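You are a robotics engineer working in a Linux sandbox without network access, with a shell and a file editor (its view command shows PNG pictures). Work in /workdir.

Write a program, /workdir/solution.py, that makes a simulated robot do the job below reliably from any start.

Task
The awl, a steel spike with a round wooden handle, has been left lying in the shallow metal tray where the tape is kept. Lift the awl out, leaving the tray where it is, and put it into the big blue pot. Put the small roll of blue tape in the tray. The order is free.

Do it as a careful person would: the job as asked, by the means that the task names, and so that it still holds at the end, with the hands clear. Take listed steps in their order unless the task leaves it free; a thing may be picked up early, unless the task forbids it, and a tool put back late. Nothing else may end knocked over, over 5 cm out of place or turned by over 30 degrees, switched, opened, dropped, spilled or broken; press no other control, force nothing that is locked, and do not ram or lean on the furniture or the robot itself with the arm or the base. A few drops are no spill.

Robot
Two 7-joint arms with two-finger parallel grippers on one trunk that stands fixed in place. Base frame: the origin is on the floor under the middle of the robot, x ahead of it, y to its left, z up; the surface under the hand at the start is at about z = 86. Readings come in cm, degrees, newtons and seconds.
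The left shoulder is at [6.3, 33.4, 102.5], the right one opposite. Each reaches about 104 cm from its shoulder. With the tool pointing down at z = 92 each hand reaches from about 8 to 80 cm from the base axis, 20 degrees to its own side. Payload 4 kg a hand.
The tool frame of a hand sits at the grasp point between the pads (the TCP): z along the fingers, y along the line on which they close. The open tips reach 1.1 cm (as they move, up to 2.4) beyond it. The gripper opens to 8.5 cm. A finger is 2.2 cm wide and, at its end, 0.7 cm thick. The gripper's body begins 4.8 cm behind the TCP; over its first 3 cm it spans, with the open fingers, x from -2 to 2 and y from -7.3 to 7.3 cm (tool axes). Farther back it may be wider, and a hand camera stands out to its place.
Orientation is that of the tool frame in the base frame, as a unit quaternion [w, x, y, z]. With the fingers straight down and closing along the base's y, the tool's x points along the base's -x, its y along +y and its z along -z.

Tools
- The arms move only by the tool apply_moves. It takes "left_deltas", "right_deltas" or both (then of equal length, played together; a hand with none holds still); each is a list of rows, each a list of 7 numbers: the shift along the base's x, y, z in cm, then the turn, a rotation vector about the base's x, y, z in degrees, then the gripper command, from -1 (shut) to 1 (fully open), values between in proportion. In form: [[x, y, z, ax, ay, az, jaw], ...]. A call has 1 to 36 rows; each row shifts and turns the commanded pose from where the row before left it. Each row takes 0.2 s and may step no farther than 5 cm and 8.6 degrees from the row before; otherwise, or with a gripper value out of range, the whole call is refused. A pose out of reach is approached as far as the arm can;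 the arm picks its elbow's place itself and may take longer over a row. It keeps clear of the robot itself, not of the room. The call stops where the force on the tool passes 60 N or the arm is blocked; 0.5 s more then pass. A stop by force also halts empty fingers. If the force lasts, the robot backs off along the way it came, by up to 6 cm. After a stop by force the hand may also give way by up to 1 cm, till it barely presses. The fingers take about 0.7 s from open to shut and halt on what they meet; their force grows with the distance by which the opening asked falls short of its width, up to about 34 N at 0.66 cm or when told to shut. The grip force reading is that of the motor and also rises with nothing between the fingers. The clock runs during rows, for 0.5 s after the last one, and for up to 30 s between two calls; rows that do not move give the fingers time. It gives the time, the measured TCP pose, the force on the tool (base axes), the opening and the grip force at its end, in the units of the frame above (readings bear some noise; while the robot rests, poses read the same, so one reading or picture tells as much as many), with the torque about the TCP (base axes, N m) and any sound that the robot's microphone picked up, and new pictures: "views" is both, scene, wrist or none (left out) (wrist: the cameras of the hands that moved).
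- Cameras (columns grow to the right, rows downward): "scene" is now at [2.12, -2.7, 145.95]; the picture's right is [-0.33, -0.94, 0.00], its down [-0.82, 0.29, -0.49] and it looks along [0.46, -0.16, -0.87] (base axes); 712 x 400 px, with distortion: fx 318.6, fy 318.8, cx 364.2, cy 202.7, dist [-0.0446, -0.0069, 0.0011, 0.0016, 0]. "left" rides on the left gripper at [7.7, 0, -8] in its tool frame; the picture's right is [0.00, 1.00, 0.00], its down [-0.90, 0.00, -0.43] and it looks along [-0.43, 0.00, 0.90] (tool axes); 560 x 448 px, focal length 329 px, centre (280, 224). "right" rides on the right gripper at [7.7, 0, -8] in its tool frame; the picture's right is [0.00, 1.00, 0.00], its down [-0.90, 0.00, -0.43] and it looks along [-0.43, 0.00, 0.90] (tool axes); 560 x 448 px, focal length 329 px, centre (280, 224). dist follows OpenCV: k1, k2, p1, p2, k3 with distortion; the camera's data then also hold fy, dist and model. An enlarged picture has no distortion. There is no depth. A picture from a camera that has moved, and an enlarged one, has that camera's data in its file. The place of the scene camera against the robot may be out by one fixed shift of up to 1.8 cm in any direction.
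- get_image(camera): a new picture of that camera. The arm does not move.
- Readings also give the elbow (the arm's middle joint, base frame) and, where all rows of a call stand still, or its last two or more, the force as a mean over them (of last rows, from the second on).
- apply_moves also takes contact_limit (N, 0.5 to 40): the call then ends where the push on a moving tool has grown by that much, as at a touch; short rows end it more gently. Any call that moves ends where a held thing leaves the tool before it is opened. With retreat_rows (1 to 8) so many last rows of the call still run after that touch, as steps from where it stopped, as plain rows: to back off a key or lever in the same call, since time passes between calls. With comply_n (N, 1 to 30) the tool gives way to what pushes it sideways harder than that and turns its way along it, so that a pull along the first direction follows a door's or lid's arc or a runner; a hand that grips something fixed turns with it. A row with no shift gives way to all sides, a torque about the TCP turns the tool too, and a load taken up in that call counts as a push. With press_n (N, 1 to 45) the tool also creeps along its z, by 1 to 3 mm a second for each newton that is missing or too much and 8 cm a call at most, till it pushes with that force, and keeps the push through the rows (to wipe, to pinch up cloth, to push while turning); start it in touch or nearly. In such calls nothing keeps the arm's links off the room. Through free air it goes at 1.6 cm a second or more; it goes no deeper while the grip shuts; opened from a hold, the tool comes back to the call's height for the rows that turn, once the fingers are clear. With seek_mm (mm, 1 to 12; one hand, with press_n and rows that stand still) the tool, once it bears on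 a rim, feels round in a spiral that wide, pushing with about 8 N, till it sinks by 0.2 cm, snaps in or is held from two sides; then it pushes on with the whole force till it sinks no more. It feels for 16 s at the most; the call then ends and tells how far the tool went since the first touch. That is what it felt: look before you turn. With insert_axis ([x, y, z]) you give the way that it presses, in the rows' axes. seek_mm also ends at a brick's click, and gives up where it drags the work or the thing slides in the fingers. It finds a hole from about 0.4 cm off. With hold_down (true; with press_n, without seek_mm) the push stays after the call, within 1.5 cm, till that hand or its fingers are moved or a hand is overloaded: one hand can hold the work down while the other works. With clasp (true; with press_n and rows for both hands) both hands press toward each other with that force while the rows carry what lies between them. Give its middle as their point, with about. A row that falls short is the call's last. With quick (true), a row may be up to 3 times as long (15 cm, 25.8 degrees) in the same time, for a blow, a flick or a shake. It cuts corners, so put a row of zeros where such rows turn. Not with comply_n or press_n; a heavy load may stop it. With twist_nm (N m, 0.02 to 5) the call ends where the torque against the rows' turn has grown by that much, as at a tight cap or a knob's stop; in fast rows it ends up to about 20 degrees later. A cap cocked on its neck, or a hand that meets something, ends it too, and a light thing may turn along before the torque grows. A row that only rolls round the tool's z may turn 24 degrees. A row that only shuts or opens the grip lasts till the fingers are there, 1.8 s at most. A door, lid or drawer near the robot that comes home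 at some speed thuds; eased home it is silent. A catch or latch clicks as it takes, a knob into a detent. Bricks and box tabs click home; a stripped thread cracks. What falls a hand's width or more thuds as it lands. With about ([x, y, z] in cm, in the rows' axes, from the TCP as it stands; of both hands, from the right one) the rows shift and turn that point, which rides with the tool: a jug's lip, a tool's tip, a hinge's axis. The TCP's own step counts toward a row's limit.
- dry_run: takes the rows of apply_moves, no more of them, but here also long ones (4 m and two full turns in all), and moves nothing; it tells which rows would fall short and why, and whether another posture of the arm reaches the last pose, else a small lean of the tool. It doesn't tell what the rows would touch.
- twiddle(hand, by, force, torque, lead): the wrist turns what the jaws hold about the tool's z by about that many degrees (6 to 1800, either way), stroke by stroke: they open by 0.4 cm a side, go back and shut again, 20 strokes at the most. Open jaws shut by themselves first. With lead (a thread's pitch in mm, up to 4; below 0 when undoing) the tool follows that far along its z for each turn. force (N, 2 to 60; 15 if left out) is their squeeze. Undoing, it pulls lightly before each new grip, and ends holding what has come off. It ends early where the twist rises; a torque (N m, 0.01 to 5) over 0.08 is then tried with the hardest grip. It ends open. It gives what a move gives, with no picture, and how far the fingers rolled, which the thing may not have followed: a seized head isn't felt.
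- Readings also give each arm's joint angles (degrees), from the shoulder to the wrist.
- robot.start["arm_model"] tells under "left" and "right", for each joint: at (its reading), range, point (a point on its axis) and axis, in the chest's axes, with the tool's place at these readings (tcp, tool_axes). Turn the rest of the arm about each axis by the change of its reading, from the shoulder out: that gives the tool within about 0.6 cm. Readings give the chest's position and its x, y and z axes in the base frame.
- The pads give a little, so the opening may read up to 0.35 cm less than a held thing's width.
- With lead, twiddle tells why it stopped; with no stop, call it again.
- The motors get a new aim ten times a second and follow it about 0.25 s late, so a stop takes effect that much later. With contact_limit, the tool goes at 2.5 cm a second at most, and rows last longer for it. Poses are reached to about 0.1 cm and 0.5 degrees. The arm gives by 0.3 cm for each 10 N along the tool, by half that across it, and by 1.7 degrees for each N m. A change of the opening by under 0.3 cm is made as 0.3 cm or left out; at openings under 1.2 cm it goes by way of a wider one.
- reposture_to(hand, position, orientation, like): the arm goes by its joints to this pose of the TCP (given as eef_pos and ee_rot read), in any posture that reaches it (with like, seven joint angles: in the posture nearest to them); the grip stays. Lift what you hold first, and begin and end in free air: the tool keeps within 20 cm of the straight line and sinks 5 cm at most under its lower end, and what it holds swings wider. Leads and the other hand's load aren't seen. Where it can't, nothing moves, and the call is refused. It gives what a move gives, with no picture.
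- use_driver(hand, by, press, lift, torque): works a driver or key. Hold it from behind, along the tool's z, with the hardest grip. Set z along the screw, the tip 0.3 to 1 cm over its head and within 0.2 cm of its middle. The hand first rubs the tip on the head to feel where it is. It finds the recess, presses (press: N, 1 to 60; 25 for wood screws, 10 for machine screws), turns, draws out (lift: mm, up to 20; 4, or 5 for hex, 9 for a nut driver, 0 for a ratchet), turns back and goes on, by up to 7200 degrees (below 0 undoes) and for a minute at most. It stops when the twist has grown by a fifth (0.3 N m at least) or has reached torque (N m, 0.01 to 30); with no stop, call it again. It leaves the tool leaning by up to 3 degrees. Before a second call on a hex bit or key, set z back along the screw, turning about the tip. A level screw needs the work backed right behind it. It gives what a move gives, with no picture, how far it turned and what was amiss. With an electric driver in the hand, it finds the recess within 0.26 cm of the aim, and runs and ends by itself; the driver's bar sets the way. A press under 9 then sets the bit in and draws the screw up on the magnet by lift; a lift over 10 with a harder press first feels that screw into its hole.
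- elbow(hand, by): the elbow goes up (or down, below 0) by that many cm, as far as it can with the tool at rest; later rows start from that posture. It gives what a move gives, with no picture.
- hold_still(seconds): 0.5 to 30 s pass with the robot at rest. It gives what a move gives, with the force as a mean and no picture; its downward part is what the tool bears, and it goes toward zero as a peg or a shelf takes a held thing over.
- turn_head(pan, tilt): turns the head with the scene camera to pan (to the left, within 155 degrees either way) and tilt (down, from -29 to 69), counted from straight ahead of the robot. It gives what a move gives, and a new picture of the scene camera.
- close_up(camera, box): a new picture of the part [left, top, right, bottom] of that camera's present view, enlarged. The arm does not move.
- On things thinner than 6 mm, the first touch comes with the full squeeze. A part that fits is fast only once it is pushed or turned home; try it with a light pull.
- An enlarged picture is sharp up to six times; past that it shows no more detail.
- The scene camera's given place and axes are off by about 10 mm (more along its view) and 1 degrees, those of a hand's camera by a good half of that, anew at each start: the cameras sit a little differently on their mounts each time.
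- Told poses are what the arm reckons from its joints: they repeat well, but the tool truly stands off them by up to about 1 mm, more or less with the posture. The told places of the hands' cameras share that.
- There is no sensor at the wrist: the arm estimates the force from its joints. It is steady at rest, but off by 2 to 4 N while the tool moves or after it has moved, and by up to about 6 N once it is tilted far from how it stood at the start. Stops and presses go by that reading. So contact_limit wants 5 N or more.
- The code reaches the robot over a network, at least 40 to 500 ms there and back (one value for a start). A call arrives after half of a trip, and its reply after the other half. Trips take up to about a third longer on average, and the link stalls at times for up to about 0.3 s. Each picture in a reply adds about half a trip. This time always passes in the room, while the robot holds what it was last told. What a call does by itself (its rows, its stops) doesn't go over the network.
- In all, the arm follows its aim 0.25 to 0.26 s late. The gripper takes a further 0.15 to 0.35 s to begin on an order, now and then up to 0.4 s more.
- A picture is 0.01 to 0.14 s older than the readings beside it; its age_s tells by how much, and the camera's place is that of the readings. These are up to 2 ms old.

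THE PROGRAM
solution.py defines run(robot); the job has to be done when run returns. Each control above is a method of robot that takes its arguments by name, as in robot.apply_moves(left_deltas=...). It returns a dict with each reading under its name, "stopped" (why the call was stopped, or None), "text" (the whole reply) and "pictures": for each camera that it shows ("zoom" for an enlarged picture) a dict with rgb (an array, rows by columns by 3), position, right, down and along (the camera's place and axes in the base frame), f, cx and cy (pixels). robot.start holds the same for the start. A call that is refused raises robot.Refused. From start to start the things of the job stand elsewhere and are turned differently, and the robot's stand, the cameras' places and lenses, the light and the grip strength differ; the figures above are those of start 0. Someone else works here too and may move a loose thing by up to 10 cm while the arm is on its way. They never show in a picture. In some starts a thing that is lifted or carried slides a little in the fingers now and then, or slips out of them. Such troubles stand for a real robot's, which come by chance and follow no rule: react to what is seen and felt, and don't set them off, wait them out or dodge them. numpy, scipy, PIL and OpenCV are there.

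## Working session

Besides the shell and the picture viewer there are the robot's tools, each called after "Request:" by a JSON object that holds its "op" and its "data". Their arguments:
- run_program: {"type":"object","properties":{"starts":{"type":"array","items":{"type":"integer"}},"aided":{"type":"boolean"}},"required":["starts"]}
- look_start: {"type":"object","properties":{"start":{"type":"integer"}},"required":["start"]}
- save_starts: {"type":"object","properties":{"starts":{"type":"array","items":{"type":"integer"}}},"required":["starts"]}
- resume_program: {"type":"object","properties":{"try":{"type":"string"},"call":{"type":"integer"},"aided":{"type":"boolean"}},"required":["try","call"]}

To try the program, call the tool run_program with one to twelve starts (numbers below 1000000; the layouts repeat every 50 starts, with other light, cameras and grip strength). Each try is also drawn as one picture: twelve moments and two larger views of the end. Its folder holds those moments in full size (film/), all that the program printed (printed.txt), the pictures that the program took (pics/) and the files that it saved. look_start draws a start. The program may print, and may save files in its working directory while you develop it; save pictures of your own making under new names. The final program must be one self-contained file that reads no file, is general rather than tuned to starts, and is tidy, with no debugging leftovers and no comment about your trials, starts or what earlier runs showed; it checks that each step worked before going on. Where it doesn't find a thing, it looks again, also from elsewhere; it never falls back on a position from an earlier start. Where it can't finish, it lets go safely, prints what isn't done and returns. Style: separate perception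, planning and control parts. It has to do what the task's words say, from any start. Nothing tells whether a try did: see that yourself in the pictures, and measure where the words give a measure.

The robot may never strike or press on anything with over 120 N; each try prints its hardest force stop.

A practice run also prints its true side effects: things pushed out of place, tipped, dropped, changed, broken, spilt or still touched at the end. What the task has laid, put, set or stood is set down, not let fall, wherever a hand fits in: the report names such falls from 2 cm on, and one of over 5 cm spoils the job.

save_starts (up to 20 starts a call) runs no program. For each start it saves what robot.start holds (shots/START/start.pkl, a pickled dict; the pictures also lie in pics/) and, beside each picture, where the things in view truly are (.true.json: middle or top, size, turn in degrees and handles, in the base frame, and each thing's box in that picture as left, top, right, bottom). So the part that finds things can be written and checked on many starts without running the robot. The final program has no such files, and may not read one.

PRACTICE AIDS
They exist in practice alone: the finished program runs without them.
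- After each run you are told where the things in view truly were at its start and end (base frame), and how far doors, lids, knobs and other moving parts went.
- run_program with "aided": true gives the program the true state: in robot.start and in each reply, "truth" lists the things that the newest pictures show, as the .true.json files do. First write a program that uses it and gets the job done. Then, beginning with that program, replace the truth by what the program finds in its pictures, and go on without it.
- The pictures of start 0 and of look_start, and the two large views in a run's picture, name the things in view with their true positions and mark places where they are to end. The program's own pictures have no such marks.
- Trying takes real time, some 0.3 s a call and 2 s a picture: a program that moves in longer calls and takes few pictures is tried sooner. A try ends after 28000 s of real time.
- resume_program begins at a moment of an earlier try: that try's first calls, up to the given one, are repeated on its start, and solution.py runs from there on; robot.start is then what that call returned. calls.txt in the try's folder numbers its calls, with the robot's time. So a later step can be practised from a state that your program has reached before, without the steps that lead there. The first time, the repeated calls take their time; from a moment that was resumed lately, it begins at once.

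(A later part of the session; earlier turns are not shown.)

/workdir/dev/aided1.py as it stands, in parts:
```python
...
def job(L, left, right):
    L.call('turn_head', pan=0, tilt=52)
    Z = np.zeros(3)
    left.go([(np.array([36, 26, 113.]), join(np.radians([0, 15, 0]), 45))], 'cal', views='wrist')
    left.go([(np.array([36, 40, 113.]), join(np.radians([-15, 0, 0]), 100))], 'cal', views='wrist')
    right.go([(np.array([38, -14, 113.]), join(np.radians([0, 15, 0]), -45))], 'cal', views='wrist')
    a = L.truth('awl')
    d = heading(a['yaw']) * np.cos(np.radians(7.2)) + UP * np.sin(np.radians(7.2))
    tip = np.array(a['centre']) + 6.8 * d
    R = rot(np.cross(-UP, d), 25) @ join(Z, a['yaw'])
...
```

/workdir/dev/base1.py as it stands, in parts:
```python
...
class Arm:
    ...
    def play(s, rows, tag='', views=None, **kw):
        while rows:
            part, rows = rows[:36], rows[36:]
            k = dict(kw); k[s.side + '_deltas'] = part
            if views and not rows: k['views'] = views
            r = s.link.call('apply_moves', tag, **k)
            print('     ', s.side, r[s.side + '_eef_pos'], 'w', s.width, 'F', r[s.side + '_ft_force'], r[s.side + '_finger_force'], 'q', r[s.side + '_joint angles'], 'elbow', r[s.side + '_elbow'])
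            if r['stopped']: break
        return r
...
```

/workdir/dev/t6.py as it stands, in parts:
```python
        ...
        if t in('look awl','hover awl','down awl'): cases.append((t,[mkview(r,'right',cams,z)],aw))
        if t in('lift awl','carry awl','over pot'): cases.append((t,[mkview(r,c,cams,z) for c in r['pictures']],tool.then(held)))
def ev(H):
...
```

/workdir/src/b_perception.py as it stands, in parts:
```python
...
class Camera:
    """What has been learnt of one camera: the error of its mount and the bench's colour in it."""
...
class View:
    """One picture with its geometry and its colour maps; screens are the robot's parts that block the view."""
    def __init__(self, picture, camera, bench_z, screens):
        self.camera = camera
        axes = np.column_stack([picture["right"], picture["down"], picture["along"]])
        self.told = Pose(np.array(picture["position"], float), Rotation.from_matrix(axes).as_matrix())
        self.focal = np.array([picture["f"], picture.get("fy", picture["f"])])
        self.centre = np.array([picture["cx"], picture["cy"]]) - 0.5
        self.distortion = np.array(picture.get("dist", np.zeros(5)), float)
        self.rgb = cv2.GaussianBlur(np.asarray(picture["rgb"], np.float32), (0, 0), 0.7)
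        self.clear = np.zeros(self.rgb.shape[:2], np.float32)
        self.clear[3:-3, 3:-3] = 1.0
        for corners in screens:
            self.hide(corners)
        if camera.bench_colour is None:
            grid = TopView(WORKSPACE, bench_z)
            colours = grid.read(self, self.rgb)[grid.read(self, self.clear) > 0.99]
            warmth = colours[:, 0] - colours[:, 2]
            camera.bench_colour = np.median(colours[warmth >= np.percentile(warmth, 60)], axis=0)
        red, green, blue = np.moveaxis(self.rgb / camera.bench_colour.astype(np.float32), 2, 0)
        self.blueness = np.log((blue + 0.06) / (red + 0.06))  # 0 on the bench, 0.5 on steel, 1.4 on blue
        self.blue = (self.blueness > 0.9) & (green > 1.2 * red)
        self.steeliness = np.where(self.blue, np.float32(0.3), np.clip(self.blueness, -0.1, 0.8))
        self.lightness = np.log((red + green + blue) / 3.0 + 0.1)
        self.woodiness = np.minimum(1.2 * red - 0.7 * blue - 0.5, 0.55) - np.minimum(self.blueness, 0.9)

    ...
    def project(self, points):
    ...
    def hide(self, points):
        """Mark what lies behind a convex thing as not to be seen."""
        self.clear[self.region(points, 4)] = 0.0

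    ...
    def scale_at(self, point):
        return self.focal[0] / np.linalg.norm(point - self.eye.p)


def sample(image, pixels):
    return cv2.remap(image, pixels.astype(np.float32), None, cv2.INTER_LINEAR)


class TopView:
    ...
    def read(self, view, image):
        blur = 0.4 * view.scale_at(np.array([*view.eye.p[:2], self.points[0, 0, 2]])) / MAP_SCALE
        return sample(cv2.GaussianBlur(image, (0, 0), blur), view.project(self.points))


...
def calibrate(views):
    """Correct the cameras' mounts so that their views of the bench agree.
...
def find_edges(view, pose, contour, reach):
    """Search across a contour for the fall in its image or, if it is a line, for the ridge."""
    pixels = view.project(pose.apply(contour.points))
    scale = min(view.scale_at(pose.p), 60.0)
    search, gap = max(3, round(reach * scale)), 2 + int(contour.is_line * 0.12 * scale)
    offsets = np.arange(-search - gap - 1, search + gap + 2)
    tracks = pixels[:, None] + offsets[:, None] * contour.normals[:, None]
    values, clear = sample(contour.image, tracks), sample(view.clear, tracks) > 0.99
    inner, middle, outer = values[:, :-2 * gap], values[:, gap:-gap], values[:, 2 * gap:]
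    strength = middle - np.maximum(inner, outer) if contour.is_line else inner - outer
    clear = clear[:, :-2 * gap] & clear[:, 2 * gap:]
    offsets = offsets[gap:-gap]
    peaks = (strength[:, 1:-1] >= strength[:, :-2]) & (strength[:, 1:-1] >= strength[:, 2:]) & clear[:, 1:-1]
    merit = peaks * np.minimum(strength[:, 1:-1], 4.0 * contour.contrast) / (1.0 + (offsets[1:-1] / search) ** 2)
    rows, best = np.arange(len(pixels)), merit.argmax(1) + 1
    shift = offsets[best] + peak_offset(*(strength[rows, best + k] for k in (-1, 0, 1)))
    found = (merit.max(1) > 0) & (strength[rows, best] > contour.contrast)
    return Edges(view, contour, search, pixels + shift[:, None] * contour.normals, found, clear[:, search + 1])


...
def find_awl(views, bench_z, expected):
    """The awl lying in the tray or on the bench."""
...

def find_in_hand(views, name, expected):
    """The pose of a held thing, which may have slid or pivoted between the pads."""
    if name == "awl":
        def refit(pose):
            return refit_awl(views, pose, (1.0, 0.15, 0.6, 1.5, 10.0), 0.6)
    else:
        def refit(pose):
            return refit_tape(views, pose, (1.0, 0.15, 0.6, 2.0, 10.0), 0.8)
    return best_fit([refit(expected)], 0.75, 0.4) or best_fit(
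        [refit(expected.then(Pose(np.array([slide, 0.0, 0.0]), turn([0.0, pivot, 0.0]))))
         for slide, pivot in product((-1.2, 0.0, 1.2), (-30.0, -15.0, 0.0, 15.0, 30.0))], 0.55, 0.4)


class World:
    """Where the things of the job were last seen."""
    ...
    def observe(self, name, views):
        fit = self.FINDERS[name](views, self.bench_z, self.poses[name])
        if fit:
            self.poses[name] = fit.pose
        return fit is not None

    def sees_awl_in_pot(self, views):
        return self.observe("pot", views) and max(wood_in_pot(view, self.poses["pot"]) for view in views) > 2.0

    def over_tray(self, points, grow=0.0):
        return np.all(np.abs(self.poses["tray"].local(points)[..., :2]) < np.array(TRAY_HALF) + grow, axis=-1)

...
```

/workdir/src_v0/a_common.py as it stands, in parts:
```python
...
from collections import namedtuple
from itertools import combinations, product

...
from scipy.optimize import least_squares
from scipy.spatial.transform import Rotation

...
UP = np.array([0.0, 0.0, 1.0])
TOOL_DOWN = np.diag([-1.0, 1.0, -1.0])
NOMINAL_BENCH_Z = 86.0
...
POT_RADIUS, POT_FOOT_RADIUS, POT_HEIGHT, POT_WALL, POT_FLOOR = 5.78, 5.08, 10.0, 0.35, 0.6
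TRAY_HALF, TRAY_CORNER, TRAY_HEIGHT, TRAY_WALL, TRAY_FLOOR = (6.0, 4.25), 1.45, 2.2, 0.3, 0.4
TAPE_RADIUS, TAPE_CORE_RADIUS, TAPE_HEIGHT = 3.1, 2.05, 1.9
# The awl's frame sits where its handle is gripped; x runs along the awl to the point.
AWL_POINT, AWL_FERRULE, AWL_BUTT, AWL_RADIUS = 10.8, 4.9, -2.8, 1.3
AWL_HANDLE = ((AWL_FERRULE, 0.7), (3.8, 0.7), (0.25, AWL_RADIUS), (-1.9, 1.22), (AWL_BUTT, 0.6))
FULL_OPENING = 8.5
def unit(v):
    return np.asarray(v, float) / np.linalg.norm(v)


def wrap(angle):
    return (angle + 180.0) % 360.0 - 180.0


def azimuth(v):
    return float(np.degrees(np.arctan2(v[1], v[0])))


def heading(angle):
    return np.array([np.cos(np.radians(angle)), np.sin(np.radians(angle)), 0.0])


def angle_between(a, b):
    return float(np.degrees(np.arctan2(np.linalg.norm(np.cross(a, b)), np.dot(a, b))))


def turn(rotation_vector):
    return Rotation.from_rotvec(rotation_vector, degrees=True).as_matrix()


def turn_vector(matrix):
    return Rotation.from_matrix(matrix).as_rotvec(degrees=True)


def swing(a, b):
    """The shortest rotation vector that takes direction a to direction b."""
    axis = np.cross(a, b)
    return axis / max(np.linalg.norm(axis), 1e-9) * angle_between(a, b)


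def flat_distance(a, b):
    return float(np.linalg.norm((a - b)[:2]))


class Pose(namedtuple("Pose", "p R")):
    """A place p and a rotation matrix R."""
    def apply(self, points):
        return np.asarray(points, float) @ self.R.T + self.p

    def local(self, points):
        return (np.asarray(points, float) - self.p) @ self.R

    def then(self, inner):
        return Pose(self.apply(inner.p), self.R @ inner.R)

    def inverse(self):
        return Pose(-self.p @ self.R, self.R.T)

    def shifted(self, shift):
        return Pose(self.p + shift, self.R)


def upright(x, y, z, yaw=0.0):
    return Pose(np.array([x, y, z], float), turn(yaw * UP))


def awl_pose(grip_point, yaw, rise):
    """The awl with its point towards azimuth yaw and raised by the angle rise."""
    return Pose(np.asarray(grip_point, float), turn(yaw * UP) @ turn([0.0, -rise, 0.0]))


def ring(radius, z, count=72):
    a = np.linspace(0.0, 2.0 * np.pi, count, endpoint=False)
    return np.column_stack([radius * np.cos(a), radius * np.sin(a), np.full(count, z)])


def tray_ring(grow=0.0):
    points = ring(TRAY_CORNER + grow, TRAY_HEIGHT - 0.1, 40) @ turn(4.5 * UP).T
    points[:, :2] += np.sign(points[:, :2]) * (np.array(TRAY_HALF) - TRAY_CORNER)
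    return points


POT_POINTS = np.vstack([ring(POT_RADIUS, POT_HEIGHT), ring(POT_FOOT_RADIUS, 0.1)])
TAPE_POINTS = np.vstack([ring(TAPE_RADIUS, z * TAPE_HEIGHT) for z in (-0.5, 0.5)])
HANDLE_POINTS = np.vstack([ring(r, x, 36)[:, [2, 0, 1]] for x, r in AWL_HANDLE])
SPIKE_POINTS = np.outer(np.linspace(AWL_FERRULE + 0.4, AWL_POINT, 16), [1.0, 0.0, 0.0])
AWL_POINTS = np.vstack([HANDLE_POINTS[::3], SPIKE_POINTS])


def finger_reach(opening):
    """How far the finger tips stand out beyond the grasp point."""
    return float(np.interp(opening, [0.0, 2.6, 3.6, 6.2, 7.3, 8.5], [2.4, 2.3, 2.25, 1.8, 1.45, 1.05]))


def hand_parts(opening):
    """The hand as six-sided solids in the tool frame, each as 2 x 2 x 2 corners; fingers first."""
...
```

```bash
cd /workdir && python3 - <<'E'
p='/workdir/src/a_common.py'; s=open(p).read()
s=s.replace("10.8, 4.9, -2.8, 1.3","10.8, 4.9, -2.6, 1.3").replace("(-1.9, 1.22), (AWL_BUTT","(-1.8, 1.19), (AWL_BUTT")
s=s.replace("from itertools import","from functools import lru_cache\nfrom itertools import")
s=s.replace("from scipy.spatial.transform import Rotation","from scipy.spatial import ConvexHull\nfrom scipy.spatial.transform import Rotation")
s=s.replace('''def ring(radius''','''def pointing_down(point, yaw):
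    """The tool with its fingers straight down; its camera lies on the side opposite to azimuth yaw."""
    return Pose(np.asarray(point, float), turn(yaw * UP) @ TOOL_DOWN)


def lean_and_yaw(tool):
    """Split the tool's orientation into a yaw about the vertical and, after it, a lean (a rotation vector)."""
    lean = swing(-UP, tool.R[:, 2])
    return lean, azimuth(-(turn(-lean) @ tool.R)[:, 0])


def ring(radius''')
s=s.replace('''POT_POINTS =''','''def densely(loop, spacing=0.3):
    """Points all along a closed polygon."""
    return np.vstack([np.linspace(a, b, int(np.linalg.norm(b - a) / spacing) + 1, endpoint=False)
                      for a, b in zip(loop, np.roll(loop, -1, axis=0))])


POT_POINTS =''')
s=s.replace('''AWL_POINTS = np.vstack([HANDLE_POINTS[::3], SPIKE_POINTS])
''','''SURFACES = {
    "pot": np.vstack([ring(r - inset, z) for r, z in np.linspace((POT_FOOT_RADIUS, 0.0), (POT_RADIUS, POT_HEIGHT), 9)
                      for inset in (0.0, POT_WALL)]),
    "tray": np.vstack([densely(tray_ring(grow)) * [1.0, 1.0, share]
                       for grow, share in ((0.0, 1.05), (-TRAY_WALL, 1.05), (0.0, 0.5), (-TRAY_WALL - 0.15, 0.5))]),
    "tape": np.vstack([TAPE_POINTS, TAPE_POINTS * [0.65, 0.65, 1.0]]),
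    "awl": np.vstack([HANDLE_POINTS[::2], SPIKE_POINTS]),
}


def handle_radius(x):
    return float(np.interp(x, *zip(*AWL_HANDLE[::-1])))
''')
open(p,'w').write(s)
p='/workdir/src/b_perception.py'; s=open(p).read()
s=s.replace("search, gap = max(3, round(reach * scale)), 2 + int(contour.is_line * 0.12 * scale)","search, gap = max(3, round(reach * scale)), 2 + int((0.12 if contour.is_line else 0.05) * scale)")
s=s.replace('''def find_in_hand(''','''def roughness(views, points):
    """How strong the edges are at these points of the bench: low where it is bare."""
    values = [0.0]
    for view in views:
        if view.faces(points.mean(0)):
            scale, pixels = view.scale_at(points.mean(0)), view.project(points)[None]
            seen = sample(view.clear, pixels) > 0.99
            slopes = sample(view.slopes, pixels) * scale
            values.append(float(np.mean(slopes * seen)))
    return max(values)


def find_in_hand(''')
s=s.replace('''        self.woodiness =''','''        self.slopes = np.hypot(*np.gradient(cv2.GaussianBlur(self.lightness, (0, 0), 1.5)))
        self.woodiness =''')
open(p,'w').write(s)
E
cat > src/c_planning.py <<'E'


# ======================================================================================
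# Planning
# ======================================================================================

LOOK_HEIGHT = 17.0  # of the TCP over the bench, to look and to travel: the fingers clear the pot
HOVER_HEIGHT = 3.5  # over a grasp, for the last look
CARRY_HEIGHT = 4.8
FLOOR_GAP = 0.22  # left under the finger tips
Grasp = namedtuple("Grasp", "cost tool opening width hold")  # hold: the thing's pose in the tool frame
Placing = namedtuple("Placing", "cost thing tool")


class ArmModel:
    """One arm with its elbow straight over the line from shoulder to wrist."""

    def __init__(self, start, side):
        model = start["arm_model"][side]
        points = np.array(model["point"])
        self.sign = 1.0 if side == "left" else -1.0
        self.shoulder = np.array([*points[0, :2], points[1, 2]]) + start["chest position"]
        self.upper, self.fore, self.hand = np.linalg.norm(np.diff([*points[[1, 3, 5]], model["tcp"]], axis=0), axis=1)
        self.limits = np.array(model["range"])

    def wrist(self, tool):
        return tool.p - self.hand * tool.R[:, 2] - self.shoulder

    def joints(self, tool):
        wrist = self.wrist(tool)
        span, upper, fore = np.linalg.norm(wrist), self.upper, self.fore
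        bend, lift = np.degrees(np.arccos(np.clip([(span ** 2 - upper ** 2 - fore ** 2) / (2 * upper * fore),
                                                   (span ** 2 + upper ** 2 - fore ** 2) / (2 * upper * span)], -1, 1)))
        pitch = angle_between(UP, wrist) - lift
        R = (turn(azimuth(wrist) * UP) @ turn([0.0, pitch + bend, 0.0])).T @ tool.R * [-1.0, -1.0, 1.0]
        roll, flex, spin = azimuth(R[:, 2]), angle_between(UP, R[:, 2]), azimuth([-R[2, 0], R[2, 1]])
        return np.array([-self.sign * azimuth(wrist), pitch, 0.0, bend, self.sign * roll, flex, self.sign * spin])

    def strain(self, tool):
        """0 for an easy pose; it grows as a joint nears its limit or the wrist nears the shoulder's axis."""
        joints = self.joints(tool)
        room = np.minimum(joints - self.limits[:, 0], self.limits[:, 1] - joints) / [60, 40, 40, 30, 60, 25, 60]
        room = np.append(room, (np.linalg.norm(self.wrist(tool)[:2]) - 10.0) / 15.0)
        return float(np.sum((2.0 * np.maximum(1.0 - room, 0.0)) ** 3) / 2.0)

    def unwound(self, tool):
        """The tool's lean and yaw, with the yaw counted so that the wrist can turn straight from one to another."""
        lean, yaw = lean_and_yaw(tool)
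        middle = azimuth(self.wrist(tool)) + 180.0 * self.sign
        return np.append(lean, middle + wrap(yaw - middle))

    def between(self, start, end, step, turn_step, about=(0.0, 0.0, 0.0)):
        """Poses up to end, in which the tool's point about goes straight."""
        first, change = self.unwound(start), self.unwound(end) - self.unwound(start)
        line = np.array([start.apply(about), end.apply(about)])
        length = np.linalg.norm(line[1] - line[0]) + np.radians(np.linalg.norm(change)) * np.linalg.norm(about)
        count = int(max(length / step, 1.15 * np.linalg.norm(change) / turn_step)) + 1
        poses = []
        for share in np.arange(1, count + 1) / count:
            angles = first + share * change
            R = turn(angles[:3]) @ turn(angles[3] * UP) @ TOOL_DOWN
            poses.append(Pose(line[0] + share * (line[1] - line[0]) - R @ about, R))
        return poses

    def easy_yaw(self, point):
        return azimuth(point - self.shoulder) + 130.0 * self.sign


@lru_cache(maxsize=None)
def hand_faces(opening):
    return np.array([ConvexHull(part.reshape(-1, 3), qhull_options="QJ").equations for part in hand_parts(opening)])


def clearance(tool, opening, cloud):
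    """How far the hand keeps from a cloud of points; below zero where it would strike them."""
    faces, points = hand_faces(round(opening, 1)), tool.local(cloud)
    points = points[np.all(np.abs(points[:, :2]) < 11.0, axis=1)]
    return float((faces[..., :3] @ points.T + faces[..., 3:]).max(1).min(initial=5.0))


def obstacles(world, *without):
    return np.vstack([np.zeros((0, 3))] + [pose.apply(SURFACES[name]) for name, pose in world.poses.items()
                                           if pose is not None and name not in without])


def floor_gap(world, tool, opening):
    """The height of the hand's lowest corner over the bench or the tray's floor."""
    corners = tool.apply(np.reshape(hand_parts(opening), (-1, 3)))
    return float(np.min(corners[:, 2] - world.bench_z - TRAY_FLOOR * world.over_tray(corners)))


def tightness(room, wanted):
    """The cost of having less room than wanted."""
    return 3.0 * max(1.0 - room / wanted, 0.0) ** 2


def look_pose(world, point, yaw, height=LOOK_HEIGHT):
    return pointing_down([*point[:2], world.bench_z + height], yaw)


def park_pose(model, bench_z):
    return pointing_down([30.0, 44.0 * model.sign, bench_z + 28.0], 130.0 * model.sign)


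def calibration_poses(model, bench_z):
    poses = []
    for y, height, yaw, lean in ((24.0, 26.0, 50.0, 20.0), (28.0, 24.0, 140.0, -12.0)):
        tool = pointing_down([38.0, y * model.sign, bench_z + height], yaw * model.sign)
        poses.append(tool.then(Pose(np.zeros(3), turn([0.0, lean, 0.0]))))
    return poses


def grasp_of(world, model, thing, frame, width, slack, depth, cloud):
    """The grasp whose finger tips reach up to depth beyond the frame's origin, or None if it has no room."""
    tool = frame.shifted((depth - finger_reach(width)) * frame.R[:, 2])
    lack = max(FLOOR_GAP - floor_gap(world, tool, width), 0.0) / max(-frame.R[2, 2], 0.1)
    tool = tool.shifted(-lack * frame.R[:, 2])
    opening = min(width + 2.0 * slack, FULL_OPENING)
    hold = tool.inverse().then(thing)
    off_centre = abs(hold.p[1])
    room = min(clearance(tool, opening, cloud), (opening - width) / 2.0 - off_centre)
    if depth - lack < 0.3 or room < 0.1:
        return None
    cost = tightness(room, 1.0) + tightness(depth - lack, 0.9) + model.strain(tool)
    return Grasp(cost, tool, opening, width, hold.shifted([0.0, -hold.p[1], 0.0]))


def level_across(direction):
    return unit(np.cross(UP, direction))


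def awl_grasps(world, model):
    """Ways to take the awl: best by its thick part, the hand leaning towards the butt; else nearer the ferrule."""
    awl, cloud = world.poses["awl"], obstacles(world, "awl", "pot")
    cloud = np.vstack([cloud, obstacles(world, "awl", "tray", "tape")])
    along = awl.R[:, 0]
    level = Pose(awl.p, np.column_stack([along, level_across(along), np.cross(along, level_across(along))]))
    grasps = []
    for station, lean, roll, flip in product((0.0, -1.0, 2.2, 4.3), (13.0, 24.0, 0.0), (0.0, -15.0, 15.0, -30.0, 30.0), (0.0, 180.0)):
        rolled = level.then(Pose(np.zeros(3), turn([roll, 0.0, 0.0])))
        frame = rolled.then(Pose(np.array([station, 0.0, 0.0]), turn([0.0, -lean, 0.0]) @ turn(flip * UP) @ TOOL_DOWN))
        if model.strain(frame) > 8.0:
            continue
        width = 2.0 * handle_radius(np.clip(0.25, station - 1.0, station + 1.0))
        for slack, bias in ((1.2, 0.0), (0.55, 0.0), (0.55, 0.2), (0.55, -0.2), (0.35, 0.0)):
            grasp = grasp_of(world, model, rolled, frame.shifted(bias * rolled.R[:, 1]), width, slack, 1.0, cloud)
            if grasp:
                oddness = abs(lean - 13.0) / 20.0 + abs(roll) / 20.0 + flip / 180.0 + 0.5 * abs(station) + 6.0 * (station > 1.0)
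                grasps.append(grasp._replace(cost=grasp.cost + oddness))
    return sorted(grasps, key=lambda grasp: grasp.cost)


def tape_grasps(world, model, views):
    """Ways to take the tape across its outside, the fingers coming down on bare bench."""
    tape, cloud = world.poses["tape"], obstacles(world, "tape")
    normal = tape.R[:, 2] * (1.0 if tape.R[2, 2] >= 0.0 else -1.0)
    tilt = swing(UP, normal) if angle_between(UP, normal) > 6.0 else np.zeros(3)
    footprint = np.array(list(product(np.linspace(-1.4, 1.4, 5), np.linspace(3.9, 6.0, 4), [0.0])))
    grasps = []
    for yaw, lean in product(range(0, 360, 15), (0.0, -20.0, 20.0, -45.0, 45.0)):
        thing = Pose(tape.p, turn(tilt) @ turn(yaw * UP))
        frame = thing.then(Pose(np.zeros(3), turn([0.0, lean, 0.0]) @ TOOL_DOWN))
        slant = angle_between(-UP, frame.R[:, 2])
        if slant > 50.0 or model.strain(frame) > 8.0:
            continue
        ground = upright(*tape.p[:2], world.bench_z, yaw)
        clutter = max(roughness(views, ground.apply(footprint * [1.0, side, 1.0])) for side in (1.0, -1.0))
        for slack in (1.15, 0.5):
            grasp = grasp_of(world, model, thing, frame, 2.0 * TAPE_RADIUS, slack, 0.7, cloud)
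            if grasp:
                grasps.append(grasp._replace(cost=grasp.cost + (slant + abs(lean)) / 15.0 + 8.0 * max(clutter - 0.15, 0.0)))
    return sorted(grasps, key=lambda grasp: grasp.cost)


def placings(world, model, hold, opening, targets, cloud, wanted):
    """Those of the (cost, pose) targets for a held thing that leave the opened hand room, cheapest first."""
    found = []
    for cost, thing in targets:
        tool = thing.then(hold.inverse())
        room = clearance(tool, opening, cloud)
        if room > 0.1 and floor_gap(world, tool, opening) > -0.1 and model.strain(tool) < 8.0:
            found.append(Placing(cost + tightness(room, wanted) + model.strain(tool), thing, tool))
    return sorted(found, key=lambda placing: placing.cost)


def pot_placings(world, model, hold, opening, yaw_now):
    """The awl standing aslant in the pot, its point just over the floor and its butt close to the rim."""
    targets = []
    for yaw, slant in product(range(0, 360, 15), (38.0, 32.0, 26.0, 44.0)):
        rest = awl_pose(np.zeros(3), yaw, slant - 90.0)
        offset = max(-rest.apply(HANDLE_POINTS - [AWL_POINT, 0.0, 0.0]) @ heading(yaw)) - (POT_RADIUS - POT_WALL - 0.5)
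        point = world.poses["pot"].p + offset * heading(yaw) + (POT_FLOOR + 0.35) * UP
        if offset < POT_FOOT_RADIUS - POT_WALL - 0.35:
            cost = abs(wrap(yaw - yaw_now)) / 90.0 + abs(slant - 38.0) / 12.0
            targets.append((cost, rest.shifted(point - rest.apply([AWL_POINT, 0.0, 0.0]))))
    return placings(world, model, hold, opening, targets, obstacles(world, "awl"), 1.0)


def tray_placings(world, model, name, hold, opening):
    """The tape flat in the tray's middle, or the awl along it with the spike on the rim."""
    if name == "tape":
        lying = [(abs(skew) / 10.0, upright(0.0, 0.0, TRAY_FLOOR + TAPE_HEIGHT / 2.0, yaw + skew))
                 for yaw, skew in product((90.0, 270.0), (0.0, -15.0, 15.0))]
    else:
        lying = [(0.0, awl_pose((TRAY_FLOOR + AWL_RADIUS) * UP - heading(yaw), yaw, 7.2)) for yaw in (0.0, 180.0)]
    targets = [(cost, world.poses["tray"].then(pose)) for cost, pose in lying]
    return placings(world, model, hold, opening, targets, obstacles(world, name), 0.6)


def way_over_pot(world, model, tool, hold, placing):
    """From here to straight above a placing, the awl's point rising over the rim before it gets there."""
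    pot, point = world.poses["pot"].p, hold.apply([AWL_POINT, 0.0, 0.0])
    above = placing.tool.shifted((pot[2] + POT_HEIGHT + 1.5 - placing.tool.apply(point)[2]) * UP)
    way = model.between(tool, above, 2.0, 6.0, point)
    lifts = []
    for pose in way:
        load = pose.apply(np.vstack([hold.apply(SURFACES["awl"]), np.reshape(hand_parts(3.0), (-1, 3))]))
        distance = np.linalg.norm(load[:, :2] - pot[:2], axis=1) - POT_RADIUS - 2.5
        lifts.append(max(np.max(pot[2] + POT_HEIGHT + 1.5 - 1.5 * np.maximum(distance, 0.0) - load[:, 2]), 0.0))
    return [tool.shifted(lifts[0] * UP)] + [pose.shifted(lift * UP) for pose, lift in zip(way, lifts)]
E
cat > src/d_control.py <<'E'


# ======================================================================================
# Control
# ======================================================================================

HEAD_HOME = (0.0, 52.0)
TOUCH_FORCE = 7.0
MOST_ROWS = 36
Load = namedtuple("Load", "name hold origin")  # hold: its pose in the tool frame; origin: the tool where it was taken


class Setback(Exception):
    """A step did not work."""


class Rig:
    """The robot, its latest readings and its cameras."""

    def __init__(self, robot):
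        self.robot, self.readings = robot, dict(robot.start)
        self.bench_z = NOMINAL_BENCH_Z
        self.cameras = {"scene": Camera(3.0), "left": Camera(1.0), "right": Camera(1.0)}
        self.arms = {side: Arm(self, side) for side in ("left", "right")}

    def call(self, control, **arguments):
        try:
            reply = getattr(self.robot, control)(**arguments)
        except self.robot.Refused as refusal:
            raise Setback(f"{control} was refused: {refusal}") from refusal
        self.readings.update(reply)
        return reply

    def view(self, name, reply):
        screens = self.arms[name].solids()[:6] if name in self.arms else sum((a.solids() for a in self.arms.values()), [])
        return View(reply["pictures"][name], self.cameras[name], self.bench_z, screens)

    def look(self, *names):
        return [self.view(name, self.call("get_image", camera=name)) for name in names]

    def turn_head(self, pan, tilt):
        return self.view("scene", self.call("turn_head", pan=pan, tilt=tilt))


class Arm:
    """One arm: every motion is checked, and a failed one raises Setback."""

    def __init__(self, rig, side):
        self.rig, self.side = rig, side
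        self.model = ArmModel(rig.readings, side)
        self.asked_opening = FULL_OPENING
        self.load = None

    @property
    def tool(self):
        w, x, y, z = self.rig.readings[f"{self.side}_ee_rot"]
        return Pose(np.array(self.rig.readings[f"{self.side}_eef_pos"], float), Rotation.from_quat([x, y, z, w]).as_matrix())

    @property
    def opening(self):
        return float(self.rig.readings[f"{self.side}_gripper_width"])

    @property
    def yaw(self):
        return lean_and_yaw(self.tool)[1]

    def solids(self):
        return [self.tool.apply(part.reshape(-1, 3)) for part in hand_parts(self.opening)]

    def is_at(self, pose):
        return np.linalg.norm(self.tool.p - pose.p) < 0.6 and np.linalg.norm(turn_vector(self.tool.R @ pose.R.T)) < 3.0

    def rows(self, way, step, turn_step):
        poses = [self.tool]
        for pose in way:
            poses += self.model.between(poses[-1], pose, step, turn_step)
        jaw = 2.0 * self.asked_opening / FULL_OPENING - 1.0
        return [[*map(float, b.p - a.p), *map(float, turn_vector(b.R @ a.R.T)), jaw] for a, b in zip(poses, poses[1:])]

    def can_follow(self, way):
        rows = self.rows(way, 25.0, 45.0)[:MOST_ROWS]
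        return "fall short" not in self.rig.call("dry_run", **{f"{self.side}_deltas": rows})["text"]

    def play(self, rows, **options):
        """Play rows; tells whether they ran to their end."""
        for first in range(0, len(rows), MOST_ROWS):
            reply = self.rig.call("apply_moves", **{f"{self.side}_deltas": rows[first:first + MOST_ROWS]}, **options)
            if self.load and ("left the tool" in (reply["stopped"] or "") or self.opening < 0.6):
                name, self.load = self.load.name, None
                raise Setback(f"the {name} slipped out of the fingers")
            if reply["stopped"]:
                return False
        return True

    def move(self, *way, step=3.0):
        if not (self.play(self.rows(way, step, 7.0)) and self.is_at(way[-1])):
            raise Setback(f"the {self.side} hand did not get where it was sent")

    def feel_towards(self, pose, step=0.4):
        """Go gently to pose, stopping at a touch; gives how far short of it the hand ends."""
        self.play(self.rows([pose], step, 3.0), contact_limit=TOUCH_FORCE)
        return float(np.linalg.norm(pose.p - self.tool.p))

    def set_opening(self, opening):
        self.asked_opening = float(np.clip(opening, 0.0, FULL_OPENING))
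        self.play([[0.0] * 6 + [2.0 * self.asked_opening / FULL_OPENING - 1.0]] * 3)

    def release(self, opening):
        self.load = None
        self.set_opening(opening)
        if self.opening < opening - 0.5:
            raise Setback("the fingers did not open")

    def reposture(self, pose):
        """Go by the joints to a high pose, with the elbow up and room to turn either way."""
        x, y, z, w = Rotation.from_matrix(pose.R).as_quat()
        self.rig.call("reposture_to", hand=self.side, position=pose.p.tolist(), orientation=[*map(float, (w, x, y, z))],
                      like=self.model.joints(pose).tolist())
        if not self.is_at(pose):
            raise Setback(f"the {self.side} arm did not change its posture")

    def rise(self):
        """Come straight up out of whatever the hand is in, to the height of travel."""
        tool, height = self.tool, self.rig.bench_z + LOOK_HEIGHT
        if tool.p[2] < height - 0.5:
            clear = tool.shifted(min(4.0, height - tool.p[2]) * UP)
            self.move(clear, pointing_down([*tool.p[:2], height], self.yaw), step=2.0)

    def travel(self, pose):
        """Take the empty hand to a high pose, and open it on the way."""
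        self.rise()
        self.asked_opening = FULL_OPENING
        if self.can_follow([pose]):
            self.move(pose, step=4.0)
        else:
            high = self.rig.bench_z + LOOK_HEIGHT + 8.0
            self.move(self.tool.shifted(max(high - self.tool.p[2], 0.0) * UP))
            self.reposture(pose.shifted(max(high - pose.p[2], 0.0) * UP))
            self.move(pose)

    def park(self):
        pose = park_pose(self.model, self.rig.bench_z)
        if not self.is_at(pose):
            self.travel(pose)
E
cat > src/e_job.py <<'E'


# ======================================================================================
# The job
# ======================================================================================

ATTEMPTS = 6
OTHER_HEAD_ANGLES = ((-30.0, 58.0), (30.0, 58.0))
SEARCH_SPOTS = ((36.0, -12.0), (34.0, -38.0), (54.0, -34.0), (54.0, -8.0), (36.0, 12.0), (34.0, 38.0), (54.0, 34.0), (54.0, 10.0))


class Job:
    def __init__(self, robot):
        self.rig = Rig(robot)
        self.world = World(self.rig.bench_z)
        self.done = {"awl": False, "tape": False}
        self.trouble = {}
        self.last_held_at = {}

    # ---- Looking --------------------------------------------------------------------------

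    def get_ready(self):
        """Calibrate the cameras while the arms go to their parking places."""
        views = [self.rig.view(side, self.rig.robot.start) for side in self.rig.arms]
        for side, arm in self.rig.arms.items():
            first, second = calibration_poses(arm.model, self.rig.bench_z)
            arm.reposture(first)
            views += self.rig.look(side)
            arm.move(second, step=4.0)
            views += self.rig.look(side)
            arm.park()
        views.append(self.rig.turn_head(*HEAD_HOME))
        self.rig.bench_z, agreeing = calibrate(views)
        self.world.bench_z = self.rig.bench_z
        if min(agreeing.values()) < 100:
            raise Setback("the cameras' views of the bench do not agree")

    def nearest_arm(self, point):
        return min(self.rig.arms.values(), key=lambda arm: flat_distance(point, arm.model.shoulder))

    def bring_up(self, arm, pose):
        """Take one hand to a high pose, with the other out of its way."""
        for other in self.rig.arms.values():
            if other is not arm:
                other.park()
        arm.travel(pose)

    def look_down_at(self, point, height=LOOK_HEIGHT + 7.0):
        arm = self.nearest_arm(point)
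        self.bring_up(arm, look_pose(self.world, point, arm.model.easy_yaw(point), height))
        return self.rig.look(arm.side)

    def search(self, name, views):
        """Find a thing in these views or else from other places."""
        if self.world.observe(name, views):
            return
        for angles in OTHER_HEAD_ANGLES:
            found = self.world.observe(name, [self.rig.turn_head(*angles)])
            self.rig.turn_head(*HEAD_HOME)
            if found:
                return
        if not any(self.world.observe(name, self.look_down_at(np.array([*spot, 0.0]))) for spot in SEARCH_SPOTS):
            raise Setback(f"the {name} was not found")

    def search_awl(self, views):
        """Find the awl with a hand camera, going first where it is likely; tells whether it is in the pot."""
        world = self.world
        if world.sees_awl_in_pot(views):
            return True
        likely = [self.last_held_at["awl"]] if "awl" in self.last_held_at else []
        glimpse = find_awl(views, world.bench_z, None)
        spots = ([glimpse.pose.p] if glimpse and glimpse.support > 0.8 else []) + likely + [world.poses["tray"].p, world.poses["pot"].p]
        for spot in spots + [np.array([*spot, 0.0]) for spot in SEARCH_SPOTS]:
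            close = self.look_down_at(spot)
            if world.sees_awl_in_pot(close):
                return True
            if world.observe("awl", close):
                return False
        raise Setback("the awl was not found")

    def survey(self, *needed):
        """With both hands out of the way, find the things needed and note the others that show."""
        for arm in self.rig.arms.values():
            arm.park()
        views = self.rig.look("scene")
        for name in ("pot", "tray", "tape"):
            if name in needed:
                self.search(name, views)
            else:
                self.world.observe(name, views)
        return views

    def follow(self, arm, name):
        """Look at a thing again from head and hand, and at the held thing too; gives how far it has moved."""
        before = self.world.poses[name]
        for _ in range(3):
            views = self.rig.look("scene", arm.side)
            if arm.load and not self.locate_load(arm, views):
                continue
            if self.world.observe(name, views):
                return float(np.linalg.norm(self.world.poses[name].p - before.p)), views
        raise Setback(f"the {name} or what the hand holds went out of sight")

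    def locate_load(self, arm, views):
        fit = find_in_hand(views, arm.load.name, arm.tool.then(arm.load.hold))
        if fit:
            arm.load = arm.load._replace(hold=arm.tool.inverse().then(fit.pose))
            for view in views:
                view.hide(fit.pose.apply(HANDLE_POINTS if arm.load.name == "awl" else TAPE_POINTS))
        return fit is not None

    # ---- Taking ---------------------------------------------------------------------------

    def grasps(self, arm, name, views):
        """The arm's best few grasps of a thing, with the cost of putting it in its place afterwards."""
        world, rated = self.world, []
        options = awl_grasps(world, arm.model) if name == "awl" else tape_grasps(world, arm.model, views)
        for grasp in options[:12]:
            onward = self.placings(arm, name, grasp.hold, grasp.width, lean_and_yaw(grasp.tool)[1])
            turning = abs(arm.model.unwound(grasp.tool)[3] - arm.model.unwound(arm.tool)[3])
            rated.append(grasp._replace(cost=grasp.cost + turning / 200.0 + (onward[0].cost if onward else 10.0)))
        return sorted(rated, key=lambda grasp: grasp.cost)

    def placings(self, arm, name, hold, width, yaw):
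        if name == "awl":
            return pot_placings(self.world, arm.model, hold, width + 1.0, yaw)
        return tray_placings(self.world, arm.model, name, hold, width + 1.0)

    def choose_arm(self, name, views):
        best = {arm: self.grasps(arm, name, views)[:1] for arm in self.rig.arms.values()}
        able = [arm for arm in best if best[arm]]
        if not able:
            raise Setback(f"there is no room to take the {name}")
        arm = min(able, key=lambda arm: best[arm][0].cost + flat_distance(best[arm][0].tool.p, arm.model.shoulder) / 20.0)
        return arm, best[arm][0]

    def reachable_grasp(self, arm, name, views):
        for grasp in self.grasps(arm, name, views):
            if arm.can_follow([grasp.tool.shifted(HOVER_HEIGHT * UP), grasp.tool, grasp.tool.shifted(CARRY_HEIGHT * UP)]):
                return grasp
        raise Setback(f"the {name} is out of reach")

    def close_in(self, name, views):
        """Bring an open hand just over a thing, following it if it is moved meanwhile."""
        arm, grasp = self.choose_arm(name, views)
        hovering, shift = False, np.inf
        for _ in range(10):
            hovering = shift < 1.5
            if hovering:
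                arm.asked_opening = grasp.opening
                arm.move(grasp.tool.shifted(HOVER_HEIGHT * UP))
            else:
                self.bring_up(arm, look_pose(self.world, grasp.tool.p, lean_and_yaw(grasp.tool)[1]))
            shift, views = self.follow(arm, name)
            for neighbour in ("tray", "pot"):
                self.world.observe(neighbour, views)
            aimed, grasp = grasp, self.reachable_grasp(arm, name, views) if shift < 1.5 else self.choose_arm(name, views)[1]
            if hovering and shift < 0.4 and np.linalg.norm(turn_vector(grasp.tool.R @ aimed.tool.R.T)) < 20.0:
                return arm, grasp
        raise Setback(f"the {name} did not stay in one place")

    def take(self, name, views):
        arm, grasp = self.close_in(name, views)
        arm.asked_opening = grasp.opening
        arm.move(grasp.tool.shifted((HOVER_HEIGHT - 0.3) * UP))
        short = arm.feel_towards(grasp.tool)
        if short > 0.5:
            raise Setback(f"the fingers met something on their way to the {name}")
        arm.set_opening(0.0)
        if abs(arm.opening - grasp.width) > 0.55:
            arm.release(grasp.opening)
            raise Setback(f"the fingers missed the {name}")
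        arm.load = Load(name, grasp.hold.shifted(arm.tool.local(grasp.tool.p) * [1.0, 0.0, 1.0]), arm.tool)
        self.world.poses[name] = None
        arm.move(arm.tool.shifted(CARRY_HEIGHT * UP), step=1.5)
        return arm

    # ---- Setting down ---------------------------------------------------------------------

    def first_reachable(self, arm, placings, way_to):
        return next((placing for placing in placings[:6] if arm.can_follow([*way_to(placing), placing.tool])), None)

    def stand_in_pot(self, arm):
        """Stand the held awl in the pot; tells whether that can be done as it is held."""
        world = self.world

        def way_to(placing):
            return way_over_pot(world, arm.model, arm.tool, arm.load.hold, placing)

        def sparse_way_to(placing):
            return way_to(placing)[::-4][::-1]

        for _ in range(8):
            awl = arm.tool.then(arm.load.hold)
            options = pot_placings(world, arm.model, arm.load.hold, arm.opening + 1.0, azimuth(awl.R[:, 0]))
            placing = self.first_reachable(arm, options, sparse_way_to)
            if placing is None:
                return False
            way = way_to(placing)
            arm.move(*way, step=2.5)
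            if not self.keeps_course(arm, "pot", placing, 0.6):
                continue
            if arm.feel_towards(self.corrected(arm, "pot", placing).shifted(3.5 * UP), 0.5) < 0.5 \
                    and self.keeps_course(arm, "pot", placing, 0.8) \
                    and arm.feel_towards(self.corrected(arm, "pot", placing)) < 0.9:
                arm.release(arm.opening + 1.0)
                arm.move(arm.tool.shifted(-3.0 * arm.tool.R[:, 2]), step=1.5)
                return True
            arm.move(arm.tool.shifted((way[-1].p[2] - arm.tool.p[2]) * UP), step=1.5)
        raise Setback("the awl would not go into the pot")

    def keeps_course(self, arm, target, placing, tolerance):
        raise NotImplementedError
E
echo
```

```text
(no output)
```

```bash
cd /workdir && wc -l src/*.py && tail -30 src/e_job.py && python3 -c "
import sys; sys.path.insert(0,'dev'); import lib; print('loads ok')"
```

```text
  165 src/a_common.py
  465 src/b_perception.py
  220 src/c_planning.py
  144 src/d_control.py
  213 src/e_job.py
 1207 total
        """Stand the held awl in the pot; tells whether that can be done as it is held."""
        world = self.world

        def way_to(placing):
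            return way_over_pot(world, arm.model, arm.tool, arm.load.hold, placing)

        def sparse_way_to(placing):
            return way_to(placing)[::-4][::-1]

        for _ in range(8):
            awl = arm.tool.then(arm.load.hold)
            options = pot_placings(world, arm.model, arm.load.hold, arm.opening + 1.0, azimuth(awl.R[:, 0]))
            placing = self.first_reachable(arm, options, sparse_way_to)
            if placing is None:
                return False
            way = way_to(placing)
            arm.move(*way, step=2.5)
            if not self.keeps_course(arm, "pot", placing, 0.6):
                continue
            if arm.feel_towards(self.corrected(arm, "pot", placing).shifted(3.5 * UP), 0.5) < 0.5 \
                    and self.keeps_course(arm, "pot", placing, 0.8) \
                    and arm.feel_towards(self.corrected(arm, "pot", placing)) < 0.9:
                arm.release(arm.opening + 1.0)
                arm.move(arm.tool.shifted(-3.0 * arm.tool.R[:, 2]), step=1.5)
                return True
            arm.move(arm.tool.shifted((way[-1].p[2] - arm.tool.p[2]) * UP), step=1.5)
        raise Setback("the awl would not go into the pot")

    def keeps_course(self, arm, target, placing, tolerance):
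        raise NotImplementedError
loads ok
```

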